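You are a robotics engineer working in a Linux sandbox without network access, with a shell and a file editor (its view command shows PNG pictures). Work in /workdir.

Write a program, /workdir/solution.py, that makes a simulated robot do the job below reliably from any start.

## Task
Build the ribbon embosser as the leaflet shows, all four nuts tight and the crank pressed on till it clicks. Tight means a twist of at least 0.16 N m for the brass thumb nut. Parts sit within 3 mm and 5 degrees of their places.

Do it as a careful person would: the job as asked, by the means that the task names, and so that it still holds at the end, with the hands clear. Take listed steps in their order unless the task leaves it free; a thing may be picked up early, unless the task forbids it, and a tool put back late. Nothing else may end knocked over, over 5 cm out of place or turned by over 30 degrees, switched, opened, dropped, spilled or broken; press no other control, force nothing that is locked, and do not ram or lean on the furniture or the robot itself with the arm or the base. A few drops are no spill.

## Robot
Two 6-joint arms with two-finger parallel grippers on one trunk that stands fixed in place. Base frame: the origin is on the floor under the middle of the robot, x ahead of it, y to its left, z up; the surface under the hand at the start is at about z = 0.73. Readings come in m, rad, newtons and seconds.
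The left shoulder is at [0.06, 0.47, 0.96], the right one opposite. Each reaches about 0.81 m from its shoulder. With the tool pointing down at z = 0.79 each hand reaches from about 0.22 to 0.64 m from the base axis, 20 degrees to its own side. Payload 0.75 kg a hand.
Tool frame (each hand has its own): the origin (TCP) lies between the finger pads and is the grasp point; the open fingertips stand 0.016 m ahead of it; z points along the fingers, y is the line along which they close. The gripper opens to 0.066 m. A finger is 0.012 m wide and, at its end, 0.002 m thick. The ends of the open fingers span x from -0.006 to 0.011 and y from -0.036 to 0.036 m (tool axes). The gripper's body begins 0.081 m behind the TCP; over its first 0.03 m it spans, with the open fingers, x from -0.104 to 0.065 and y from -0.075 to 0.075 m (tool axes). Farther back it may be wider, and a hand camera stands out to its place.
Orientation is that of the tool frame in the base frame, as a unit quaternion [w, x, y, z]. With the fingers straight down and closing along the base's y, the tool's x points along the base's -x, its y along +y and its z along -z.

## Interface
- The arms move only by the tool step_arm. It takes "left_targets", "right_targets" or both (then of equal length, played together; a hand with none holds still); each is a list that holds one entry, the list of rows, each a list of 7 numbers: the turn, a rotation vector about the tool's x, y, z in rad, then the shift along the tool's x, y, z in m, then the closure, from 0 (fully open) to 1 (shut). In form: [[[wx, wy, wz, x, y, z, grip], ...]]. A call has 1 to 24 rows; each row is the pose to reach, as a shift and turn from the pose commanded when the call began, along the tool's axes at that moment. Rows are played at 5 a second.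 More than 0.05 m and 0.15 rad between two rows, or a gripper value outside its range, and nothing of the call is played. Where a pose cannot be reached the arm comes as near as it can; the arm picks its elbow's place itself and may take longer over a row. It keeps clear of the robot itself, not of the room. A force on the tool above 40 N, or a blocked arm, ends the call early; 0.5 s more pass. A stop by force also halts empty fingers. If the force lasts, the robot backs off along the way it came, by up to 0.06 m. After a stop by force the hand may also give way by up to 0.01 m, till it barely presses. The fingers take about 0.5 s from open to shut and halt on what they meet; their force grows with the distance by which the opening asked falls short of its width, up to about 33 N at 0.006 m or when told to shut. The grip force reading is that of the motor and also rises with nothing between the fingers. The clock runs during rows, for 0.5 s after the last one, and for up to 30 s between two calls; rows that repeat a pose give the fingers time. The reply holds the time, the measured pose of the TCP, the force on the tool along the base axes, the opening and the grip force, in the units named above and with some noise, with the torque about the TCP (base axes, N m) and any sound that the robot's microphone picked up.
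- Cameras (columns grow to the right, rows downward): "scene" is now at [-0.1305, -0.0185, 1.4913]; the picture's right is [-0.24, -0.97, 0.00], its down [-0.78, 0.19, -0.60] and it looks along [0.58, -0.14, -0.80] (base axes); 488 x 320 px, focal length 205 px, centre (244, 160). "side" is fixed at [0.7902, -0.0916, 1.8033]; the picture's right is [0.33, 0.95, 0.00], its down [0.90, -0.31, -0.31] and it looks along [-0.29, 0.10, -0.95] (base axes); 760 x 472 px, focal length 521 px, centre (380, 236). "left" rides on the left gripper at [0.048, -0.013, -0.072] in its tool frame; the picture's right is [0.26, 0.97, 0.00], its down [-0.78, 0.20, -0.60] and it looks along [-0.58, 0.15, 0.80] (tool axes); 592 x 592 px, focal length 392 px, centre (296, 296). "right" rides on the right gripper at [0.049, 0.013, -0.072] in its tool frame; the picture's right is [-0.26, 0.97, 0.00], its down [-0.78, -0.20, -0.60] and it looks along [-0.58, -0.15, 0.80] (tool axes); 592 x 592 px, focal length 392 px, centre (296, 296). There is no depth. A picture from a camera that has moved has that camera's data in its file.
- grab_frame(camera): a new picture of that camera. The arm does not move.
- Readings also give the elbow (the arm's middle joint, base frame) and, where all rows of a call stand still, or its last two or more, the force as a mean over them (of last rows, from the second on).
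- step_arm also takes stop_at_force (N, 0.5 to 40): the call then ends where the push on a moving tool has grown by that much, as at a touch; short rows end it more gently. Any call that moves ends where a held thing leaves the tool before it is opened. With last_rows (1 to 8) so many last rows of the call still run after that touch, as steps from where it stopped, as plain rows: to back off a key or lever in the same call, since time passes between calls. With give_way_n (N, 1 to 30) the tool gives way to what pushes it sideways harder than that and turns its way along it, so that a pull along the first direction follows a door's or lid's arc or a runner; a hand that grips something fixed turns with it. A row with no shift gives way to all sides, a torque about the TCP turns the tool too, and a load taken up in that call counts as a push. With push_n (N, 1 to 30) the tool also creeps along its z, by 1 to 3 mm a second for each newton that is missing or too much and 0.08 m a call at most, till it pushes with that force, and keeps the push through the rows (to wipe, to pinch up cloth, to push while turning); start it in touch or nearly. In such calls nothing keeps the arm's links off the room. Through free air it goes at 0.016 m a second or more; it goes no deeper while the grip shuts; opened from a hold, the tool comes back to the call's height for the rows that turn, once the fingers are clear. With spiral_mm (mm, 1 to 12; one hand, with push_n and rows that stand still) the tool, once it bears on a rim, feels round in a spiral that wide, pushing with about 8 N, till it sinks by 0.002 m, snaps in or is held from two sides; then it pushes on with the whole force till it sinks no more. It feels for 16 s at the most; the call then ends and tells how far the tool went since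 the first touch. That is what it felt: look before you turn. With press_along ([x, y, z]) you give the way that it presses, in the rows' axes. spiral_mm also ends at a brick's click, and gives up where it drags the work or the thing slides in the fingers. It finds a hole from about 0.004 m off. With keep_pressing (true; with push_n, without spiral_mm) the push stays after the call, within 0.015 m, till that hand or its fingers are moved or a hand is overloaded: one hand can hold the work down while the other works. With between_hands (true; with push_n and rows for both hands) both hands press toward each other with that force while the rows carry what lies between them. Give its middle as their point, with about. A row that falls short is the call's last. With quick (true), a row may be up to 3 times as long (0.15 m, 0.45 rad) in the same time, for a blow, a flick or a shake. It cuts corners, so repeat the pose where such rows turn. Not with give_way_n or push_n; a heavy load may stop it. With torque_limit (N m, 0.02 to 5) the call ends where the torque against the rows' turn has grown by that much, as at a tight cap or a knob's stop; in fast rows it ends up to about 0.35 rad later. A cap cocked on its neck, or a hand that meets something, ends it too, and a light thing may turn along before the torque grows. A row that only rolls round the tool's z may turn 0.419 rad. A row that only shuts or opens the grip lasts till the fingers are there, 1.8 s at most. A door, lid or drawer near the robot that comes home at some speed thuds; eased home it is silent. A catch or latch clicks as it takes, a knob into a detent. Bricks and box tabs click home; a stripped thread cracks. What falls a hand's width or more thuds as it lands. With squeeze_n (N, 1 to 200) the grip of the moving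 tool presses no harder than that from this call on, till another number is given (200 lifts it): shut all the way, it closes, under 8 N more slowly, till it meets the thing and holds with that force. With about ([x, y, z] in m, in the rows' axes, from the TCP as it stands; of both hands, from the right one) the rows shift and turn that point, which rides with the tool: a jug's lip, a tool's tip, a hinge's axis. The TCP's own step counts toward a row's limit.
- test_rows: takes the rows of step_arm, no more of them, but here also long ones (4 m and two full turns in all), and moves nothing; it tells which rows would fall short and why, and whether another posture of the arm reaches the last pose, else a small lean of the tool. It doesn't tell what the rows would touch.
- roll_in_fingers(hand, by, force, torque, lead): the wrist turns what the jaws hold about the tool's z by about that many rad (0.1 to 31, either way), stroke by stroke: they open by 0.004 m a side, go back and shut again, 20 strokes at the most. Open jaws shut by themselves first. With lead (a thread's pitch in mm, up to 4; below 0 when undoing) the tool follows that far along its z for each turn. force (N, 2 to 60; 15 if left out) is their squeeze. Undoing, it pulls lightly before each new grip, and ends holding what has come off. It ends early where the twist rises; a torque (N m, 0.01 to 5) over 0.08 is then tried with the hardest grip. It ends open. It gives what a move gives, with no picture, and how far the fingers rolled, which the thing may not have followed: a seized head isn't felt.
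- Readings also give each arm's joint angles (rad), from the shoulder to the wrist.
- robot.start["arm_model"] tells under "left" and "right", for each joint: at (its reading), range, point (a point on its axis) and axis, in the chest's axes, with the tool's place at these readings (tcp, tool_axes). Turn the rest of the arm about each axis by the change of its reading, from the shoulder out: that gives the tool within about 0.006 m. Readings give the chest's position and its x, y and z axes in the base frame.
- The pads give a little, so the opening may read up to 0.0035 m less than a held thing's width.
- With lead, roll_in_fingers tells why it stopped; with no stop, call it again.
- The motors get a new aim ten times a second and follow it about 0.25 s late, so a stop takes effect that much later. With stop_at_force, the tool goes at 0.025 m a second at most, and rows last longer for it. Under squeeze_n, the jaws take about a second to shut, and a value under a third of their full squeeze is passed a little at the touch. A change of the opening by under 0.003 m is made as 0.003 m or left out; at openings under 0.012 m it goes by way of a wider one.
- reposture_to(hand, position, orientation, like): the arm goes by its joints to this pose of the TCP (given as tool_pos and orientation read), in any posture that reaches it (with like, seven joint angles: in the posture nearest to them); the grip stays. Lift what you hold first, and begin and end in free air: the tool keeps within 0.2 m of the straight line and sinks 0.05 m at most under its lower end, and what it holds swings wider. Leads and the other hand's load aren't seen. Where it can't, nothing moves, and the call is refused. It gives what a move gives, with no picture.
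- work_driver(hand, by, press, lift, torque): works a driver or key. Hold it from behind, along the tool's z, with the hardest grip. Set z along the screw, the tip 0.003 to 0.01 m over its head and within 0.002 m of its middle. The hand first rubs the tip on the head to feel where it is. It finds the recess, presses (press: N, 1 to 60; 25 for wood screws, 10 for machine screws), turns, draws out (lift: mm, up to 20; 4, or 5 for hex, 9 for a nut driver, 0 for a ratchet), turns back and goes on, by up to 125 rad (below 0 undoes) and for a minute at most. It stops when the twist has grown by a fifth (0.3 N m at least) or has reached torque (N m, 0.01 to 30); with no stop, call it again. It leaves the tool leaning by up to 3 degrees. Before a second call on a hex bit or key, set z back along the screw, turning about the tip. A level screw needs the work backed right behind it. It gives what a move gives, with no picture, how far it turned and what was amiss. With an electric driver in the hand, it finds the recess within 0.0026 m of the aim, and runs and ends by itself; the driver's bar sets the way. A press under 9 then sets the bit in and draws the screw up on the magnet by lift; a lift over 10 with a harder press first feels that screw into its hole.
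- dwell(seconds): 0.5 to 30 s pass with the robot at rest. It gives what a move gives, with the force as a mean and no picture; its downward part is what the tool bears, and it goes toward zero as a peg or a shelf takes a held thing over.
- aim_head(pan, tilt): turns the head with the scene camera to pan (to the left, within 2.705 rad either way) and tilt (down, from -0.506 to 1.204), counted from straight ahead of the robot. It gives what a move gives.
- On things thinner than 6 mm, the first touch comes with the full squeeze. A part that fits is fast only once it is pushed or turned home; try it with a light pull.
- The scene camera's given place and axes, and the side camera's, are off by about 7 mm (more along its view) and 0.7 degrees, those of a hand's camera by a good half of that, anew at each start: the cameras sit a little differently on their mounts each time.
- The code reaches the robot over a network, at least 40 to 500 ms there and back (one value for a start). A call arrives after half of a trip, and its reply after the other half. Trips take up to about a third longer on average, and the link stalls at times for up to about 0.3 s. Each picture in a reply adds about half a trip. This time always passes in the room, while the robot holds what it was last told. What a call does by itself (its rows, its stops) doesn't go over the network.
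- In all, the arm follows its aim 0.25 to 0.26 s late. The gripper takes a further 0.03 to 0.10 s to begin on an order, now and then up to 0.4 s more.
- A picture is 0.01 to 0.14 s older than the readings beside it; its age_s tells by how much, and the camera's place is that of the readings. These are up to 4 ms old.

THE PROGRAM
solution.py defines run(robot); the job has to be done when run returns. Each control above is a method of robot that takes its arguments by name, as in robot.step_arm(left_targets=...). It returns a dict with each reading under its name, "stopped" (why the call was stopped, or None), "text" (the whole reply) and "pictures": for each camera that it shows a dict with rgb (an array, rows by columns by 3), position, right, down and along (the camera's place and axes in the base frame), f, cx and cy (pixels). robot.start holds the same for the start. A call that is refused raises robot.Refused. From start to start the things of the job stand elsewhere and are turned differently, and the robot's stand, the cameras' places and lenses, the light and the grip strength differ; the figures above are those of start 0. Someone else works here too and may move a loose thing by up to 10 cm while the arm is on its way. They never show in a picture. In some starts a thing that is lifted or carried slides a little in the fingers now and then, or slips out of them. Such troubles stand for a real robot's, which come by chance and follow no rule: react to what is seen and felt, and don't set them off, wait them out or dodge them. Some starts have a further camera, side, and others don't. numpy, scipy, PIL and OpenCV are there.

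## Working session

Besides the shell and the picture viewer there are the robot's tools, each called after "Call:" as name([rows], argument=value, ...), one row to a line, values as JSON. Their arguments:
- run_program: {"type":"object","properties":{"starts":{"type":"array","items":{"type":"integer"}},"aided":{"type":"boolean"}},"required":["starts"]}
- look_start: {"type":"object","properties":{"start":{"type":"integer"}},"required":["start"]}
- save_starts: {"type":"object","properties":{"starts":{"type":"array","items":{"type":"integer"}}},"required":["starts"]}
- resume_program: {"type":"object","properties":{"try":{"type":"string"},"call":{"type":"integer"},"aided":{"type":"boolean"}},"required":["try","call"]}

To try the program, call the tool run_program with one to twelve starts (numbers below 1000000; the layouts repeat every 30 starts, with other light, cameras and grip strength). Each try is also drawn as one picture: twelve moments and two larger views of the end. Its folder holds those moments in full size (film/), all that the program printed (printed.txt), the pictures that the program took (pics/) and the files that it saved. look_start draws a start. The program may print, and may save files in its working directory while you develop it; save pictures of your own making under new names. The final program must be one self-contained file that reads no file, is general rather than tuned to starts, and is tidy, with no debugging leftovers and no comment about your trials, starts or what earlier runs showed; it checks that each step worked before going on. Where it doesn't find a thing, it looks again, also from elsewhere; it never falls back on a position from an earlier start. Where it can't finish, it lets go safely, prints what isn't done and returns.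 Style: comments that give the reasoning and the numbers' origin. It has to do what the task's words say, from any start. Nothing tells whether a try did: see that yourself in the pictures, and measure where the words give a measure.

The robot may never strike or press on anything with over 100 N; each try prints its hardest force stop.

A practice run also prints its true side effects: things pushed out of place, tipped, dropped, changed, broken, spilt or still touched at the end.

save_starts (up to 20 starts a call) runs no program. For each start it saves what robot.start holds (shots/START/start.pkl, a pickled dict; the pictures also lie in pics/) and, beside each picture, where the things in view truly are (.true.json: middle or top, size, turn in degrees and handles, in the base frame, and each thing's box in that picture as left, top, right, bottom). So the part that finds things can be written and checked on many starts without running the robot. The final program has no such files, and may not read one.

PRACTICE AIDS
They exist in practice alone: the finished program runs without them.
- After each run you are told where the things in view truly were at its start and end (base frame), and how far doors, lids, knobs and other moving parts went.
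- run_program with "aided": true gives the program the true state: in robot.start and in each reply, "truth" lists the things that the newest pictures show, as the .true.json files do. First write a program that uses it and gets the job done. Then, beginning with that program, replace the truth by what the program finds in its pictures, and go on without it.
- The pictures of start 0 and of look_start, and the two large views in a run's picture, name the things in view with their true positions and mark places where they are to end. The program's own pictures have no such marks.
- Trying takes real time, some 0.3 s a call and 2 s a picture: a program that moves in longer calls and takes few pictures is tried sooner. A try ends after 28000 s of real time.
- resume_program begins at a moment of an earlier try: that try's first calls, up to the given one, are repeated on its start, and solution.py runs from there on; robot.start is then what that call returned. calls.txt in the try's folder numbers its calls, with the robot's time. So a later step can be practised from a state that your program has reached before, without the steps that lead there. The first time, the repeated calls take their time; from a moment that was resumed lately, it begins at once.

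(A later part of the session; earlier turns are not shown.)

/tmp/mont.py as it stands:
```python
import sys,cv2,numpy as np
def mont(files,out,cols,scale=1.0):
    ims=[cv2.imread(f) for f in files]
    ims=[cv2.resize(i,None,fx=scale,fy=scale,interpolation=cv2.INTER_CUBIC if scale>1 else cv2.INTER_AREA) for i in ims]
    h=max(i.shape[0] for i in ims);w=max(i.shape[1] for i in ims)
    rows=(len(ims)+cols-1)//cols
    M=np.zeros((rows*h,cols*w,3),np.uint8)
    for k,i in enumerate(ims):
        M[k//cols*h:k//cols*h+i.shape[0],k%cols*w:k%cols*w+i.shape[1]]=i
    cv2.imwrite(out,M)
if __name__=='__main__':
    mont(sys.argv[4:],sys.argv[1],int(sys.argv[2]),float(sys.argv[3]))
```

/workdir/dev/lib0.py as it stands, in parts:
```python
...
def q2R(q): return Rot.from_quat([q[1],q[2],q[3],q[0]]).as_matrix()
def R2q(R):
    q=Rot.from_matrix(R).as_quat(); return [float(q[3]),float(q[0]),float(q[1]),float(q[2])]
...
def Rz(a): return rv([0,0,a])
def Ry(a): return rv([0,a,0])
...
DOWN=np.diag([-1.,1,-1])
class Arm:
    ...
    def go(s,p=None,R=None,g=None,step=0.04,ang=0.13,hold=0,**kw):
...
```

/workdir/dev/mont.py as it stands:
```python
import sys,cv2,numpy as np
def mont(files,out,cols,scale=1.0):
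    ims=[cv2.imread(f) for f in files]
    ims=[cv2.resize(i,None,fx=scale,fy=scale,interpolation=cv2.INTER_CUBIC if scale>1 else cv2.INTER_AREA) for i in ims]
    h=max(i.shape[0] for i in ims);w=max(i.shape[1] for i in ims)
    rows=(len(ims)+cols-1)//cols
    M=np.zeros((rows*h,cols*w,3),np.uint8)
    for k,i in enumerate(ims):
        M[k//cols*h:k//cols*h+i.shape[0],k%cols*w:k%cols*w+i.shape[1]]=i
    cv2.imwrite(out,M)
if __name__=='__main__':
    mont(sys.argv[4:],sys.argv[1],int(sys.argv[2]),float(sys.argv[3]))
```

```bash
cd /workdir
cat >> dev/lib0.py <<'E'
SH={'left':np.array([0.06,0.47,0.96]),'right':np.array([0.06,-0.47,0.96])}
CAMP={'left':np.array([0.048,-0.013,-0.072]),'right':np.array([0.049,0.013,-0.072])}
def orth(M):
    u,_,vt=np.linalg.svd(M);return u@vt
CAMR={'left':orth(np.array([[0.26,0.97,0],[-0.78,0.2,-0.6],[-0.58,0.15,0.8]]).T),'right':orth(np.array([[-0.26,0.97,0],[-0.78,-0.2,-0.6],[-0.58,-0.15,0.8]]).T)}
def ik(n,p,R):
    w=p-R[:,2]*0.1997-SH[n]
    d=np.linalg.norm(w)
    if d>0.598 or d<0.15: return None
    h=np.arctan2(w[1],w[0]);r=np.hypot(w[0],w[1])
    a,b=0.3058,0.3
    el=np.arccos((d*d-a*a-b*b)/(2*a*b))
    up=np.arctan2(r,w[2])-np.arctan2(b*np.sin(el),a+b*np.cos(el))
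    q1=up-0.196;q3=el+0.196
    F=Rz(h)@Ry(q1+q3)
    M=F.T@R
    q5=np.arccos(np.clip(M[2,2],-1,1));q4=np.arctan2(M[1,2],M[0,2]);q6=np.arctan2(M[2,1],-M[2,0])
    return np.array([h,q1,q3,q4,q5,q6])
def look(n,target,dist,az,el,roll=0):
    """camera looks at target along azimuth az, pitched down by el; picture upside down as in the rest pose"""
    al=np.array([np.cos(az)*np.cos(el),np.sin(az)*np.cos(el),-np.sin(el)])
    ri=np.array([-np.sin(az),np.cos(az),0]);C=np.array([ri,np.cross(al,ri),al]).T@Rz(roll)
    R=C@CAMR[n].T
    return np.array(target)-al*dist-R@CAMP[n],R
E
python3 - <<'E'
import sys; sys.path.insert(0,'dev')
from lib0 import *
d=pickle.load(open('shots/0/start.pkl','rb'))
for n in ['left','right']:
    print(ik(n,np.array(d[n+'_tool_pos']),q2R(d[n+'_orientation'])),d[n+'_joint angles'])
def bp(c,u,v,z):
    r=c['along']+c['right']*(u-c['cx'])/c['f']+c['down']*(v-c['cy'])/c['f']
    return c['position']+r*(z-c['position'][2])/r[2]
c=d['pictures']['side']
for u,v in [(310,386),(510,320),(340,260),(410,243),(431,305),(360,322),(218,237),(484,150)]: print(bp(c,u,v,0.745))
def ray(c,u,v):
    r=c['along']+c['right']*(u-c['cx'])/c['f']+c['down']*(v-c['cy'])/c['f'];return c['position'],r/np.linalg.norm(r)
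def tri(rs):
    A=sum(np.eye(3)-np.outer(r,r) for o,r in rs);b=sum((np.eye(3)-np.outer(r,r))@o for o,r in rs);return np.linalg.solve(A,b)
print(tri([ray(c,598,398),ray(d['pictures']['scene'],142,61)]))
E
```

```text
[-8.89034221e-01  1.97758604e-01  1.48030659e+00  1.37043634e-03
  1.47788480e+00 -8.87171164e-01] [0.888, 0.199, 0.0, 1.478, 0.0, 1.48, 0.885]
[ 0.9264033   0.37476656  1.26826826 -0.00204937  1.51455174  0.92253487] [0.925, 0.375, 0.0, 1.267, 0.0, 1.515, 0.92]
[ 0.71395018 -0.21000126  0.745     ]
[0.72239376 0.21082348 0.745     ]
[ 0.48995425 -0.07736436  0.745     ]
[0.50266149 0.07474941 0.745     ]
[0.64153422 0.07000388 0.745     ]
[ 0.62724191 -0.07842891  0.745     ]
[ 0.35683197 -0.30824153  0.745     ]
[0.35058767 0.30768678 0.745     ]
[0.88585161 0.21580107 1.00571021]
```

```bash
cd /workdir; cat >> dev/lib0.py <<'E'
def repo(A,p,R):
    try:
        A.last=A.r.reposture_to(hand=A.n,position=[float(x) for x in p],orientation=R2q(R));A.p=np.array(p);A.R=R
    except A.r.Refused as e:
        print('refused',e);return False
    return True
SHOTS=[]
def shot(A,tag=''):
    r=A.r.grab_frame(camera=A.n);c=r['pictures'][A.n]
    SHOTS.append(dict(c,tag=tag,arm=A.n,read={k:v for k,v in A.last.items() if k not in('pictures','text')},truth=r.get('truth'),cmd=(A.p,A.R)))
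    return c
def dump():
    pickle.dump(SHOTS,open('shots.pkl','wb'))
E
cat dev/lib0.py > solution.py; cat >> solution.py <<'E'
def run(robot):
    L=Arm(robot,'left');R=Arm(robot,'right')
    L.go([0.30,0.35,1.0],DOWN)
    R.go([0.30,-0.3,1.0],DOWN)
    b=np.array([0.62,-0.05,0.745]);up=np.array([0.166,0,0.26]);
    for A,ys in ((R,[-0.14,-0.04]),(L,[0.14,0.05])):
        first=True
        for y in ys:
            for h in (0.72,0.45,0.2):
                p,Rr=look(A.n,b+up*h+[0,y,0],0.17,0,0.56,np.pi)
                print(np.round(p,2),ik(A.n,p,Rr) is not None)
                if first: first=not repo(A,p,Rr)
                else: A.go(p,Rr,hold=2)
                shot(A)
        A.go(A.p+[-0.1,0,0.1])
        repo(A,[0.3,0.35*np.sign(SH[A.n][1]),1.0],DOWN)
    dump()
E
```

```text
(no output)
```

Call:
run_program(starts=[24])

```text
start 24: the program ran to its end; ended at 45 s after 30 calls; force stops 3, the hardest at 198 N; side effects: none; picture: runs/005_start24/film.png
truly, at the start (base frame, m): white lower bearing middle [0.294, 0.126, 0.746], turned -74.0 degrees; black middle bearing middle [0.361, -0.049, 0.756], turned 104.0 degrees; blue upper bearing middle [0.346, 0.025, 0.752], turned -138.0 degrees; red buffer spring middle [0.407, 0.151, 0.749], turned 23.0 degrees; bridge bar middle [0.312, -0.095, 0.744], turned -90.0 degrees; feed table middle [0.547, -0.205, 0.764], turned -90.0 degrees; white lower bearing middle [0.395, 0.269, 0.746], turned -162.0 degrees; black middle bearing middle [0.367, 0.19, 0.756], turned -18.0 degrees; blue upper bearing middle [0.303, 0.17, 0.752], turned -4.0 degrees; red buffer spring middle [0.274, -0.263, 0.749], turned -119.0 degrees; bridge bar middle [0.403, -0.184, 0.744], turned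 157.0 degrees; feed table middle [0.591, -0.332, 0.764], turned -122.0 degrees; black plain roller middle [0.451, 0.162, 0.756], turned 0.0 degrees; brass pattern roller middle [0.536, 0.151, 0.756], turned 0.0 degrees; brass thumb nut middle [0.273, -0.189, 0.745], turned -67.0 degrees; brass thumb nut middle [0.361, -0.357, 0.745], turned 115.0 degrees
truly, at the end (base frame, m): white lower bearing middle [0.294, 0.126, 0.746], turned -74.0 degrees; black middle bearing middle [0.361, -0.049, 0.756], turned 104.0 degrees; blue upper bearing middle [0.346, 0.025, 0.752], turned -138.0 degrees; red buffer spring middle [0.407, 0.151, 0.749], turned 23.0 degrees; bridge bar middle [0.312, -0.095, 0.744], turned -90.0 degrees; white lower bearing middle [0.395, 0.269, 0.746], turned -162.0 degrees; black middle bearing middle [0.367, 0.19, 0.756], turned -18.0 degrees; blue upper bearing middle [0.303, 0.17, 0.752], turned -4.0 degrees; red buffer spring middle [0.274, -0.263, 0.749], turned -119.0 degrees; bridge bar middle [0.403, -0.184, 0.744], turned 157.0 degrees; feed table middle [0.591, -0.332, 0.764], turned -122.0 degrees; black plain roller middle [0.45, 0.162, 0.756], turned 0.0 degrees; brass pattern roller middle [0.536, 0.151, 0.756], turned 0.0 degrees; brass thumb nut middle [0.273, -0.189, 0.745], turned -67.0 degrees; brass thumb nut middle [0.361, -0.357, 0.745], turned 115.0 degrees; brass thumb nut middle [0.269, -0.033, 0.745], turned -100.0 degrees
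[ 0.67 -0.19  0.98] True
[ 0.63 -0.19  0.91] True
[ 0.59 -0.19  0.84] True
STOP stopped in row 4 (right hand): the force on the tool passed its limit at 61 N (the readings are from after the stop); the commanded pose is now the measured one
[ 0.67 -0.09  0.98] True
[ 0.63 -0.09  0.91] True
[ 0.59 -0.09  0.84] True
STOP stopped in row 3 (right hand): the force on the tool passed its limit at 198 N (the readings are from after the stop); the commanded pose is now the measured one
STOP stopped in row 2 (right hand): the arm was blocked; the commanded pose is now the measured one
[0.67 0.09 0.98] True
[0.63 0.09 0.91] True
[0.58 0.09 0.84] True
[ 0.67 -0.    0.98] False
STOP stopped in row 4 (right hand): the arm was blocked (hand on the other arm); the commanded pose is now the measured one
[ 0.63 -0.    0.91] False
[ 0.58 -0.    0.84] True
STOP stopped in row 2 (left hand): the force on the tool passed its limit at 40 N (the readings are from after the stop); the commanded pose is now the measured one
```

View /workdir/runs/005_start24/film.png

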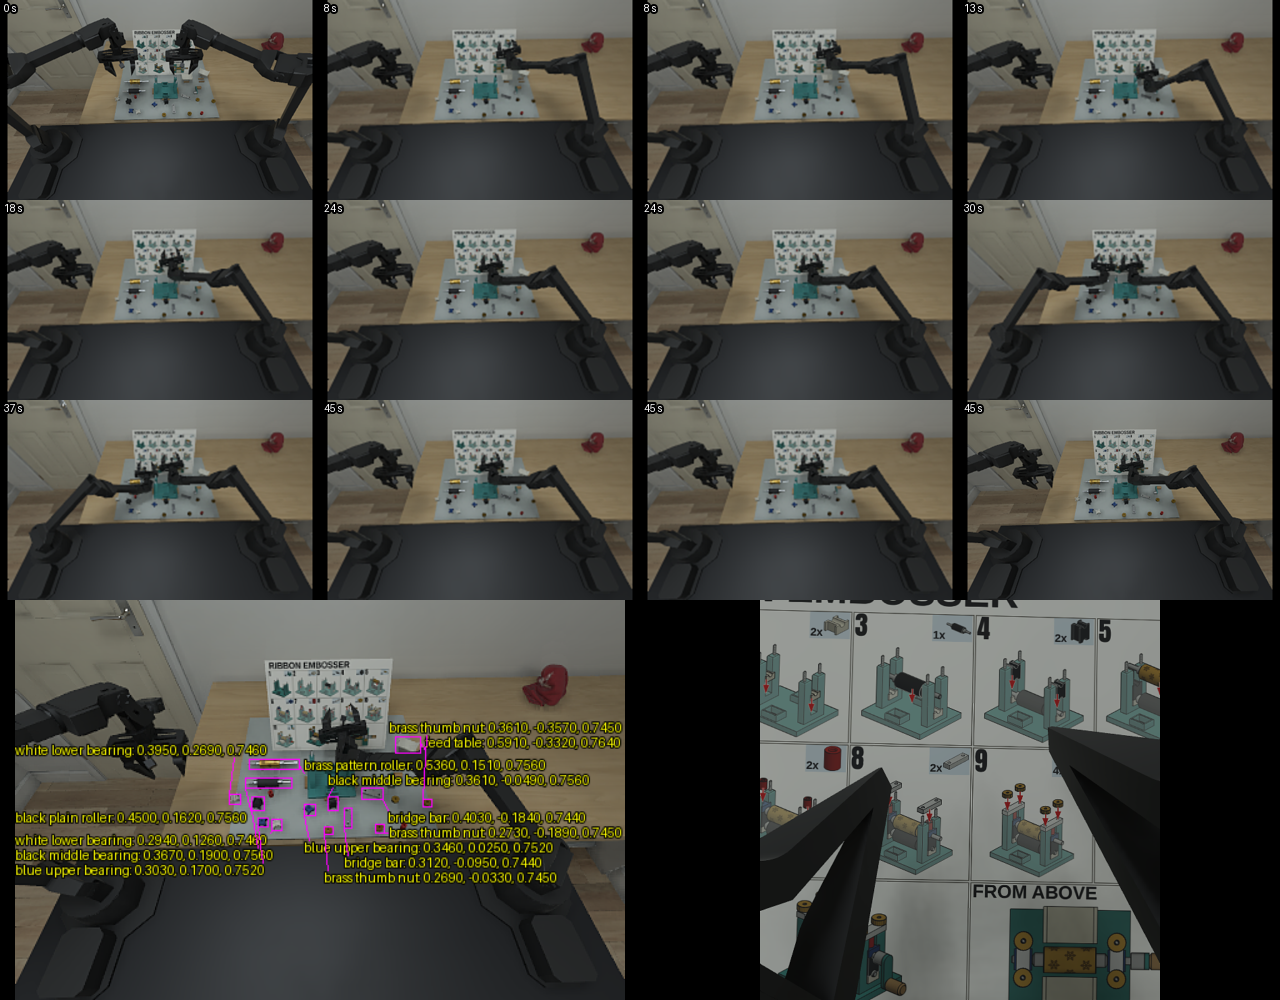

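```bash
cd /workdir; ls runs/005_start24 runs/005_start24/pics runs/005_start24/film; cat runs/005_start24/calls.txt | cut -c1-200; python3 dev/mont.py /tmp/a.png 4 0.7 $(ls runs/005_start24/pics/*.png | grep -v 000_)
```

```text
runs/005_start24:
calls.txt
film
film.png
pics
printed.txt
shots.pkl
solution.py

runs/005_start24/film:
00_0s.png
01_8s.png
02_8s.png
03_13s.png
04_18s.png
05_24s.png
06_24s.png
07_30s.png
08_37s.png
09_45s.png
10_45s.png
11_45s.png

runs/005_start24/pics:
000_left.json
000_left.png
000_right.json
000_right.png
000_scene.json
000_scene.png
000_side.json
000_side.png
005_right.json
005_right.png
007_right.json
007_right.png
010_right.json
010_right.png
012_right.json
012_right.png
015_right.json
015_right.png
017_right.json
017_right.png
022_left.json
022_left.png
025_left.json
025_left.png
027_left.json
027_left.png
029_left.json
029_left.png
032_left.json
032_left.png
034_left.json
034_left.png
1 2.0 s step_arm
2 3.9 s step_arm
3 7.5 s reposture_to
4 7.9 s grab_frame
5 10.1 s step_arm
6 10.5 s grab_frame
7 12.9 s step_arm
8 13.3 s grab_frame
9 15.9 s step_arm
10 16.3 s grab_frame
11 18.4 s step_arm
12 18.8 s grab_frame
13 20.5 s step_arm
14 21.4 s grab_frame
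15 22.8 s step_arm
16 24.2 s reposture_to
17 27.7 s reposture_to
18 28.1 s grab_frame
19 30.2 s step_arm
20 30.6 s grab_frame
21 32.6 s step_arm
22 33.0 s grab_frame
23 34.8 s step_arm
24 35.2 s grab_frame
25 37.3 s step_arm
26 37.8 s grab_frame
27 39.3 s step_arm
28 39.8 s grab_frame
29 41.7 s step_arm
30 45.1 s reposture_to
```

View /tmp/a.png

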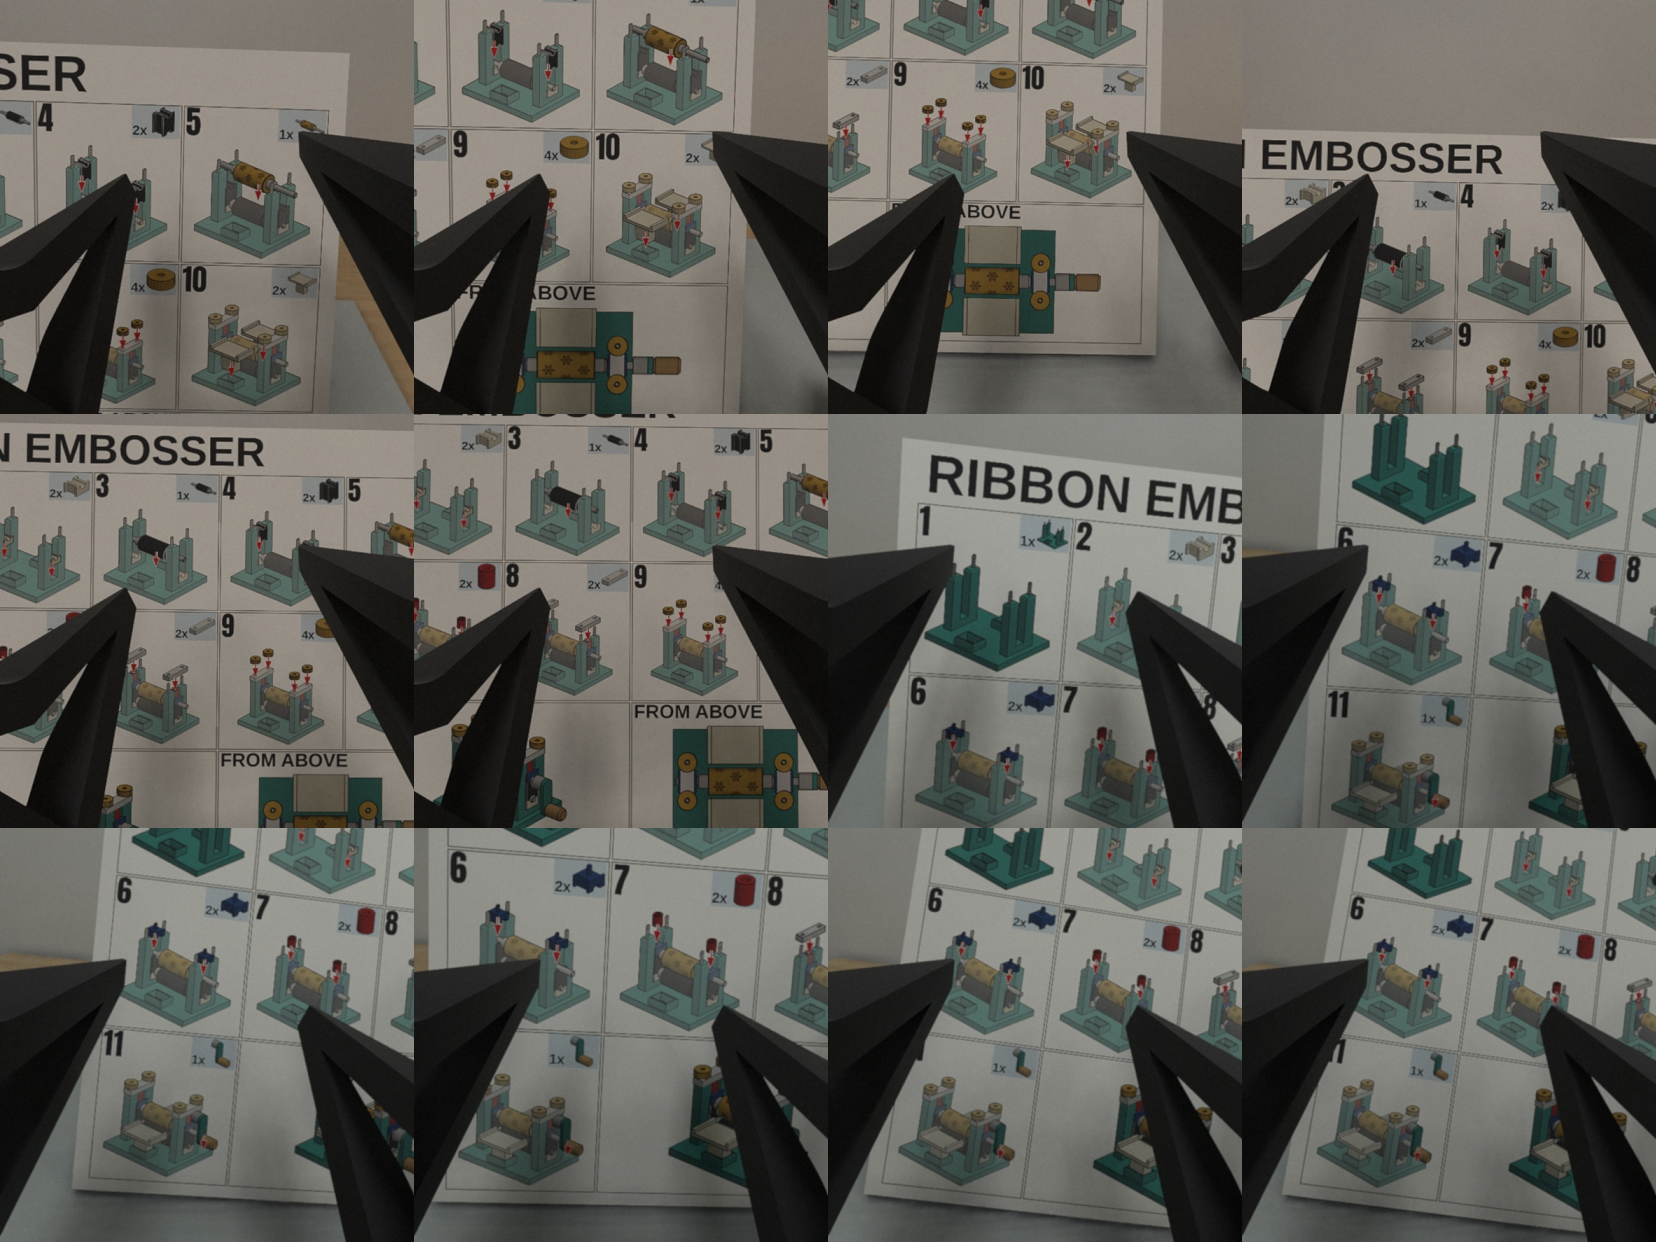

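```bash
cd /workdir
cat dev/lib0.py > solution.py; cat >> solution.py <<'E'
def view(A,t,dist,az,el,roll=0,zmin=0.785):
    p,Rr=look(A.n,t,dist,np.radians(az),np.radians(el),roll)
    q=ik(A.n,p,Rr)
    if q is None or p[2]<zmin or abs(q[5])>2.9 or q[4]>2.1: print('skip',t,az,el,np.round(p,3),q);return
    A.go(p,Rr,hold=2,step=0.03)
    if A.last['stopped']: raise SystemExit
    shot(A,str((t,dist,az,el)))
def run(robot):
    L=Arm(robot,'left');R=Arm(robot,'right')
    L.go([0.25,0.35,1.0],DOWN)
    R.go([0.25,-0.35,1.0],DOWN)
    try:
        f=[0.46,-0.05,0.79]
        for az,el,d in ((0,55,0.24),(20,40,0.24),(50,40,0.24),(80,35,0.24),(80,60,0.22),(50,80,0.22),(0,85,0.22),(-20,50,0.24)):
            view(R,f,d,az,el,zmin=0.87)
        R.go(R.p*[1,1,0]+[0,0,0.95])
        for t in ([0.591,-0.332,0.76],[0.547,-0.205,0.76],[0.46,-0.27,0.75],[0.403,-0.184,0.744],[0.361,-0.357,0.745],[0.274,-0.263,0.749]):
            for az,el in ((0,40),(60,40),(30,75)):
                view(R,t,0.16,az,el)
            R.go(R.p*[1,1,0]+[0,0,0.88])
        R.go([0.25,-0.35,1.0],DOWN)
        for t in ([0.294,0.126,0.746],[0.367,0.19,0.756],[0.303,0.17,0.752],[0.407,0.151,0.749],[0.451,0.162,0.756],[0.536,0.151,0.756]):
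            for az,el in ((0,42),(-70,42),(-30,75)):
                view(L,t,0.15 if t[0]<0.45 else 0.18,az,el)
            L.go(L.p*[1,1,0]+[0,0,0.86])
        L.go([0.35,0.15,0.98],DOWN)
        for az,el,d in ((-20,40,0.24),(-50,40,0.24),(-80,35,0.24),(-80,60,0.22)):
            view(L,f,d,az,el,zmin=0.87)
    except SystemExit: pass
    dump()
E
```

```text
(no output)
```

Call:
run_program(starts=[24], aided=true)

```text
start 24: the program ran to its end; ended at 29 s after 16 calls; force stops 0; side effects: em frame is still touched; picture: runs/006_start24/film.png
truly, at the start (base frame, m): white lower bearing middle [0.294, 0.126, 0.746], turned -74.0 degrees; black middle bearing middle [0.361, -0.049, 0.756], turned 104.0 degrees; blue upper bearing middle [0.346, 0.025, 0.752], turned -138.0 degrees; red buffer spring middle [0.407, 0.151, 0.749], turned 23.0 degrees; bridge bar middle [0.312, -0.095, 0.744], turned -90.0 degrees; feed table middle [0.547, -0.205, 0.764], turned -90.0 degrees; white lower bearing middle [0.395, 0.269, 0.746], turned -162.0 degrees; black middle bearing middle [0.367, 0.19, 0.756], turned -18.0 degrees; blue upper bearing middle [0.303, 0.17, 0.752], turned -4.0 degrees; red buffer spring middle [0.274, -0.263, 0.749], turned -119.0 degrees; bridge bar middle [0.403, -0.184, 0.744], turned 157.0 degrees; feed table middle [0.591, -0.332, 0.764], turned -122.0 degrees; black plain roller middle [0.451, 0.162, 0.756], turned 0.0 degrees; brass pattern roller middle [0.536, 0.151, 0.756], turned 0.0 degrees; brass thumb nut middle [0.273, -0.189, 0.745], turned -67.0 degrees; brass thumb nut middle [0.361, -0.357, 0.745], turned 115.0 degrees
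truly, at the end (base frame, m): white lower bearing middle [0.294, 0.126, 0.746], turned -74.0 degrees; black middle bearing middle [0.361, -0.049, 0.756], turned 104.0 degrees; blue upper bearing middle [0.346, 0.025, 0.752], turned -138.0 degrees; red buffer spring middle [0.407, 0.151, 0.749], turned 23.0 degrees; bridge bar middle [0.312, -0.095, 0.744], turned -90.0 degrees; feed table middle [0.547, -0.205, 0.764], turned -90.0 degrees; white lower bearing middle [0.395, 0.269, 0.746], turned -162.0 degrees; black middle bearing middle [0.367, 0.19, 0.756], turned -18.0 degrees; blue upper bearing middle [0.303, 0.17, 0.752], turned -4.0 degrees; red buffer spring middle [0.274, -0.263, 0.749], turned -119.0 degrees; bridge bar middle [0.403, -0.184, 0.744], turned 157.0 degrees; feed table middle [0.591, -0.332, 0.764], turned -122.0 degrees; black plain roller middle [0.451, 0.162, 0.756], turned 0.0 degrees; brass pattern roller middle [0.536, 0.151, 0.756], turned 0.0 degrees; brass thumb nut middle [0.273, -0.189, 0.745], turned -67.0 degrees; brass thumb nut middle [0.361, -0.357, 0.745], turned 115.0 degrees
skip [0.46, -0.05, 0.79] 50 80 [ 0.444 -0.069  0.92 ] None
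skip [0.46, -0.05, 0.79] 0 85 [ 0.446 -0.05   0.921] None
STOP stopped in row 11 (right hand): the arm was blocked (hand on something outside); the commanded pose is now the measured one
```

```bash
cd /workdir; cat runs/006_start24/calls.txt; python3 dev/mont.py /tmp/a.png 3 1 $(ls runs/006_start24/pics/*.png | grep -v 000_)
```

```text
1 2.0 s step_arm
2 4.3 s step_arm
3 8.1 s step_arm
4 8.5 s grab_frame
5 10.9 s step_arm
6 11.3 s grab_frame
7 13.8 s step_arm
8 14.3 s grab_frame
9 16.8 s step_arm
10 17.2 s grab_frame
11 19.5 s step_arm
12 19.9 s grab_frame
13 24.3 s step_arm
14 24.7 s grab_frame
15 26.2 s step_arm
16 29.2 s step_arm
```

View /tmp/a.png

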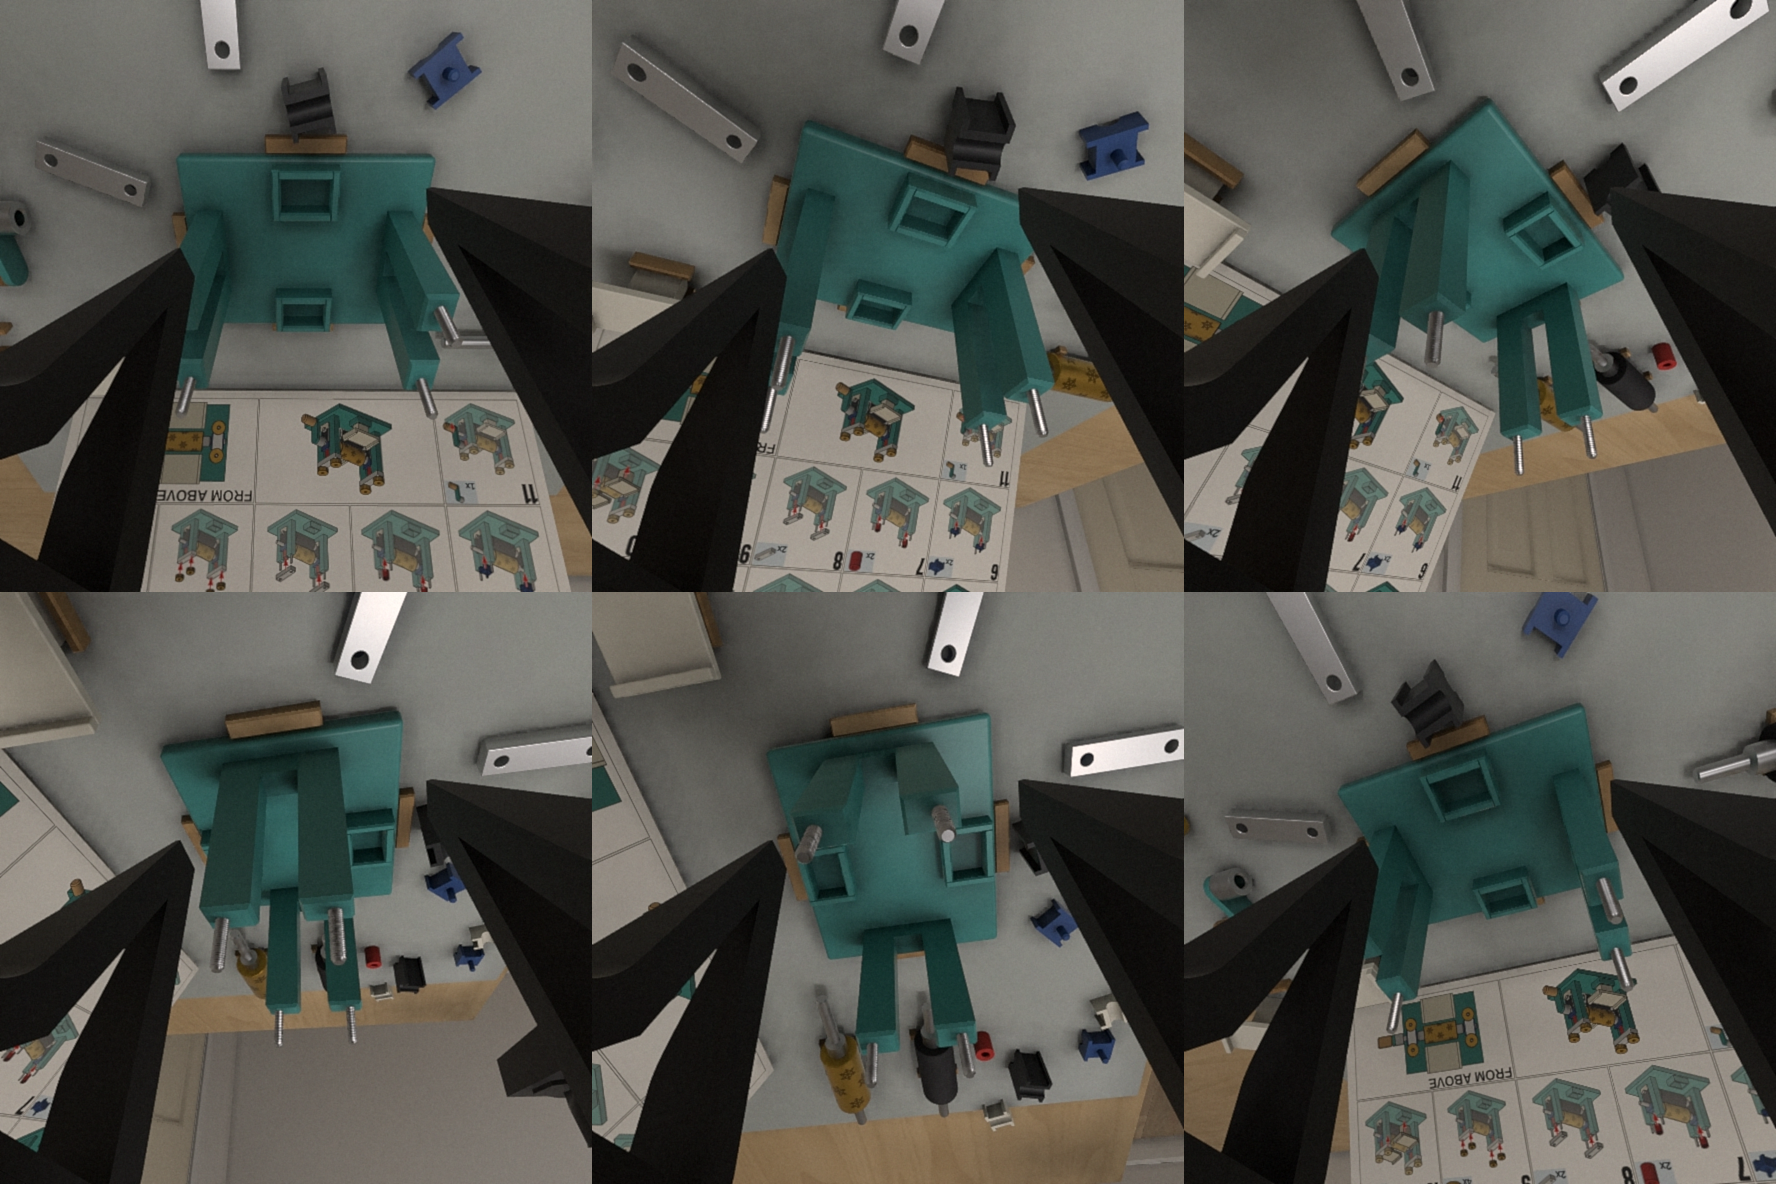

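```bash
cd /workdir; cat dev/lib0.py > solution.py; cat >> solution.py <<'E'
def view(A,t,dist,az,el,roll=0,zmin=0.785,via=0.9):
    p,Rr=look(A.n,t,dist,np.radians(az),np.radians(el),roll)
    q=ik(A.n,p,Rr)
    if q is None or p[2]<zmin or abs(q[5])>2.9 or q[4]>2.1: print('skip',t,az,el);return
    up=np.array([p[0],p[1],via]); 
    while ik(A.n,up,Rr) is None and up[2]>p[2]: up[2]-=0.01
    a=np.array([A.p[0],A.p[1],max(via,A.p[2])])
    while ik(A.n,a,A.R) is None and a[2]>A.p[2]: a[2]-=0.01
    for pp,RR in ((a,A.R),(up,Rr),(p,Rr)):
        A.go(pp,RR,hold=1,step=0.03)
        if A.last['stopped']: raise SystemExit
    shot(A,str((t,dist,az,el)))
def run(robot):
    L=Arm(robot,'left');R=Arm(robot,'right')
    L.go([0.25,0.35,1.0],DOWN)
    R.go([0.35,-0.35,0.95],DOWN)
    try:
        f=[0.46,-0.05,0.79]
        for t in ([0.591,-0.332,0.76],[0.547,-0.205,0.76],[0.46,-0.27,0.75],[0.403,-0.184,0.744],[0.361,-0.357,0.745],[0.274,-0.263,0.749]):
            for az,el in ((0,35),(60,35),(30,75)):
                view(R,t,0.17 if t[0]>0.4 else 0.14,az,el,via=0.88,zmin=0.78)
        R.go([0.25,-0.35,1.0],DOWN)
        for t in ([0.294,0.126,0.746],[0.367,0.19,0.756],[0.303,0.17,0.752],[0.407,0.151,0.749],[0.451,0.162,0.756],[0.536,0.151,0.756]):
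            for az,el in ((0,42),(-70,42),(-30,75)):
                view(L,t,0.15 if t[0]<0.45 else 0.18,az,el,via=0.85)
        L.go(L.p*[0.8,1,0]+[0,0,0.95])
        for az,el,d in ((-20,40,0.24),(-50,40,0.24),(-80,35,0.24),(-80,60,0.22)):
            view(L,f,d,az,el,zmin=0.87,via=0.95)
    except SystemExit: pass
    dump()
E
```

```text
(no output)
```

Call:
run_program(starts=[24], aided=true)

```text
start 24: the program ran to its end; ended at 218 s after 132 calls; force stops 0; side effects: none; picture: runs/007_start24/film.png
truly, at the start (base frame, m): white lower bearing middle [0.294, 0.126, 0.746], turned -74.0 degrees; black middle bearing middle [0.361, -0.049, 0.756], turned 104.0 degrees; blue upper bearing middle [0.346, 0.025, 0.752], turned -138.0 degrees; red buffer spring middle [0.407, 0.151, 0.749], turned 23.0 degrees; bridge bar middle [0.312, -0.095, 0.744], turned -90.0 degrees; feed table middle [0.547, -0.205, 0.764], turned -90.0 degrees; white lower bearing middle [0.395, 0.269, 0.746], turned -162.0 degrees; black middle bearing middle [0.367, 0.19, 0.756], turned -18.0 degrees; blue upper bearing middle [0.303, 0.17, 0.752], turned -4.0 degrees; red buffer spring middle [0.274, -0.263, 0.749], turned -119.0 degrees; bridge bar middle [0.403, -0.184, 0.744], turned 157.0 degrees; feed table middle [0.591, -0.332, 0.764], turned -122.0 degrees; black plain roller middle [0.451, 0.162, 0.756], turned 0.0 degrees; brass pattern roller middle [0.536, 0.151, 0.756], turned 0.0 degrees; brass thumb nut middle [0.273, -0.189, 0.745], turned -67.0 degrees; brass thumb nut middle [0.361, -0.357, 0.745], turned 115.0 degrees
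truly, at the end (base frame, m): white lower bearing middle [0.294, 0.126, 0.746], turned -74.0 degrees; black middle bearing middle [0.361, -0.049, 0.756], turned 104.0 degrees; blue upper bearing middle [0.346, 0.025, 0.752], turned -138.0 degrees; red buffer spring middle [0.407, 0.151, 0.749], turned 23.0 degrees; bridge bar middle [0.312, -0.095, 0.744], turned -90.0 degrees; feed table middle [0.547, -0.205, 0.764], turned -90.0 degrees; white lower bearing middle [0.395, 0.269, 0.746], turned -162.0 degrees; black middle bearing middle [0.367, 0.19, 0.756], turned -18.0 degrees; blue upper bearing middle [0.303, 0.17, 0.752], turned -4.0 degrees; red buffer spring middle [0.274, -0.263, 0.749], turned -119.0 degrees; bridge bar middle [0.403, -0.184, 0.744], turned 157.0 degrees; feed table middle [0.591, -0.332, 0.764], turned -122.0 degrees; black plain roller middle [0.451, 0.162, 0.756], turned 0.0 degrees; brass pattern roller middle [0.536, 0.151, 0.756], turned 0.0 degrees; brass thumb nut middle [0.273, -0.189, 0.745], turned -67.0 degrees; brass thumb nut middle [0.361, -0.357, 0.745], turned 115.0 degrees
skip [0.591, -0.332, 0.76] 30 75
skip [0.547, -0.205, 0.76] 30 75
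skip [0.361, -0.357, 0.745] 0 35
skip [0.361, -0.357, 0.745] 60 35
skip [0.274, -0.263, 0.749] 0 35
skip [0.274, -0.263, 0.749] 60 35
skip [0.536, 0.151, 0.756] -30 75
skip [0.46, -0.05, 0.79] -80 60
```

```bash
cd /workdir; python3 - <<'E'
import pickle,cv2,numpy as np
S=pickle.load(open('runs/007_start24/shots.pkl','rb'))
for i,s in enumerate(S): print(i,s['arm'],s['tag'])
def M(idx,out,cols,crop=(146,146,446,446),sc=1.4):
    T=[]
    for i in idx:
        im=S[i]['rgb'][crop[1]:crop[3],crop[0]:crop[2],::-1][::-1,::-1]
        im=(255*(im/255.)**0.7).astype(np.uint8)
        im=cv2.resize(im,None,fx=sc,fy=sc,interpolation=cv2.INTER_CUBIC);cv2.putText(im,str(i),(5,20),0,0.7,(0,255,255),2);T.append(im)
    while len(T)%cols:T.append(T[0]*0)
    cv2.imwrite(out,np.vstack([np.hstack(T[k:k+cols]) for k in range(0,len(T),cols)]))
M(range(0,12),'/tmp/a.png',4)
M(range(12,24),'/tmp/b.png',4,(216,216,376,376),2.6)
M(range(24,32),'/tmp/c.png',4,(96,96,496,496),1.1)
E
```

```text
0 right ([0.591, -0.332, 0.76], 0.17, 0, 35)
1 right ([0.591, -0.332, 0.76], 0.17, 60, 35)
2 right ([0.547, -0.205, 0.76], 0.17, 0, 35)
3 right ([0.547, -0.205, 0.76], 0.17, 60, 35)
4 right ([0.46, -0.27, 0.75], 0.17, 0, 35)
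5 right ([0.46, -0.27, 0.75], 0.17, 60, 35)
6 right ([0.46, -0.27, 0.75], 0.17, 30, 75)
7 right ([0.403, -0.184, 0.744], 0.17, 0, 35)
8 right ([0.403, -0.184, 0.744], 0.17, 60, 35)
9 right ([0.403, -0.184, 0.744], 0.17, 30, 75)
10 right ([0.361, -0.357, 0.745], 0.14, 30, 75)
11 right ([0.274, -0.263, 0.749], 0.14, 30, 75)
12 left ([0.294, 0.126, 0.746], 0.15, 0, 42)
13 left ([0.294, 0.126, 0.746], 0.15, -70, 42)
14 left ([0.294, 0.126, 0.746], 0.15, -30, 75)
15 left ([0.367, 0.19, 0.756], 0.15, 0, 42)
16 left ([0.367, 0.19, 0.756], 0.15, -70, 42)
17 left ([0.367, 0.19, 0.756], 0.15, -30, 75)
18 left ([0.303, 0.17, 0.752], 0.15, 0, 42)
19 left ([0.303, 0.17, 0.752], 0.15, -70, 42)
20 left ([0.303, 0.17, 0.752], 0.15, -30, 75)
21 left ([0.407, 0.151, 0.749], 0.15, 0, 42)
22 left ([0.407, 0.151, 0.749], 0.15, -70, 42)
23 left ([0.407, 0.151, 0.749], 0.15, -30, 75)
24 left ([0.451, 0.162, 0.756], 0.18, 0, 42)
25 left ([0.451, 0.162, 0.756], 0.18, -70, 42)
26 left ([0.451, 0.162, 0.756], 0.18, -30, 75)
27 left ([0.536, 0.151, 0.756], 0.18, 0, 42)
28 left ([0.536, 0.151, 0.756], 0.18, -70, 42)
29 left ([0.46, -0.05, 0.79], 0.24, -20, 40)
30 left ([0.46, -0.05, 0.79], 0.24, -50, 40)
31 left ([0.46, -0.05, 0.79], 0.24, -80, 35)
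```

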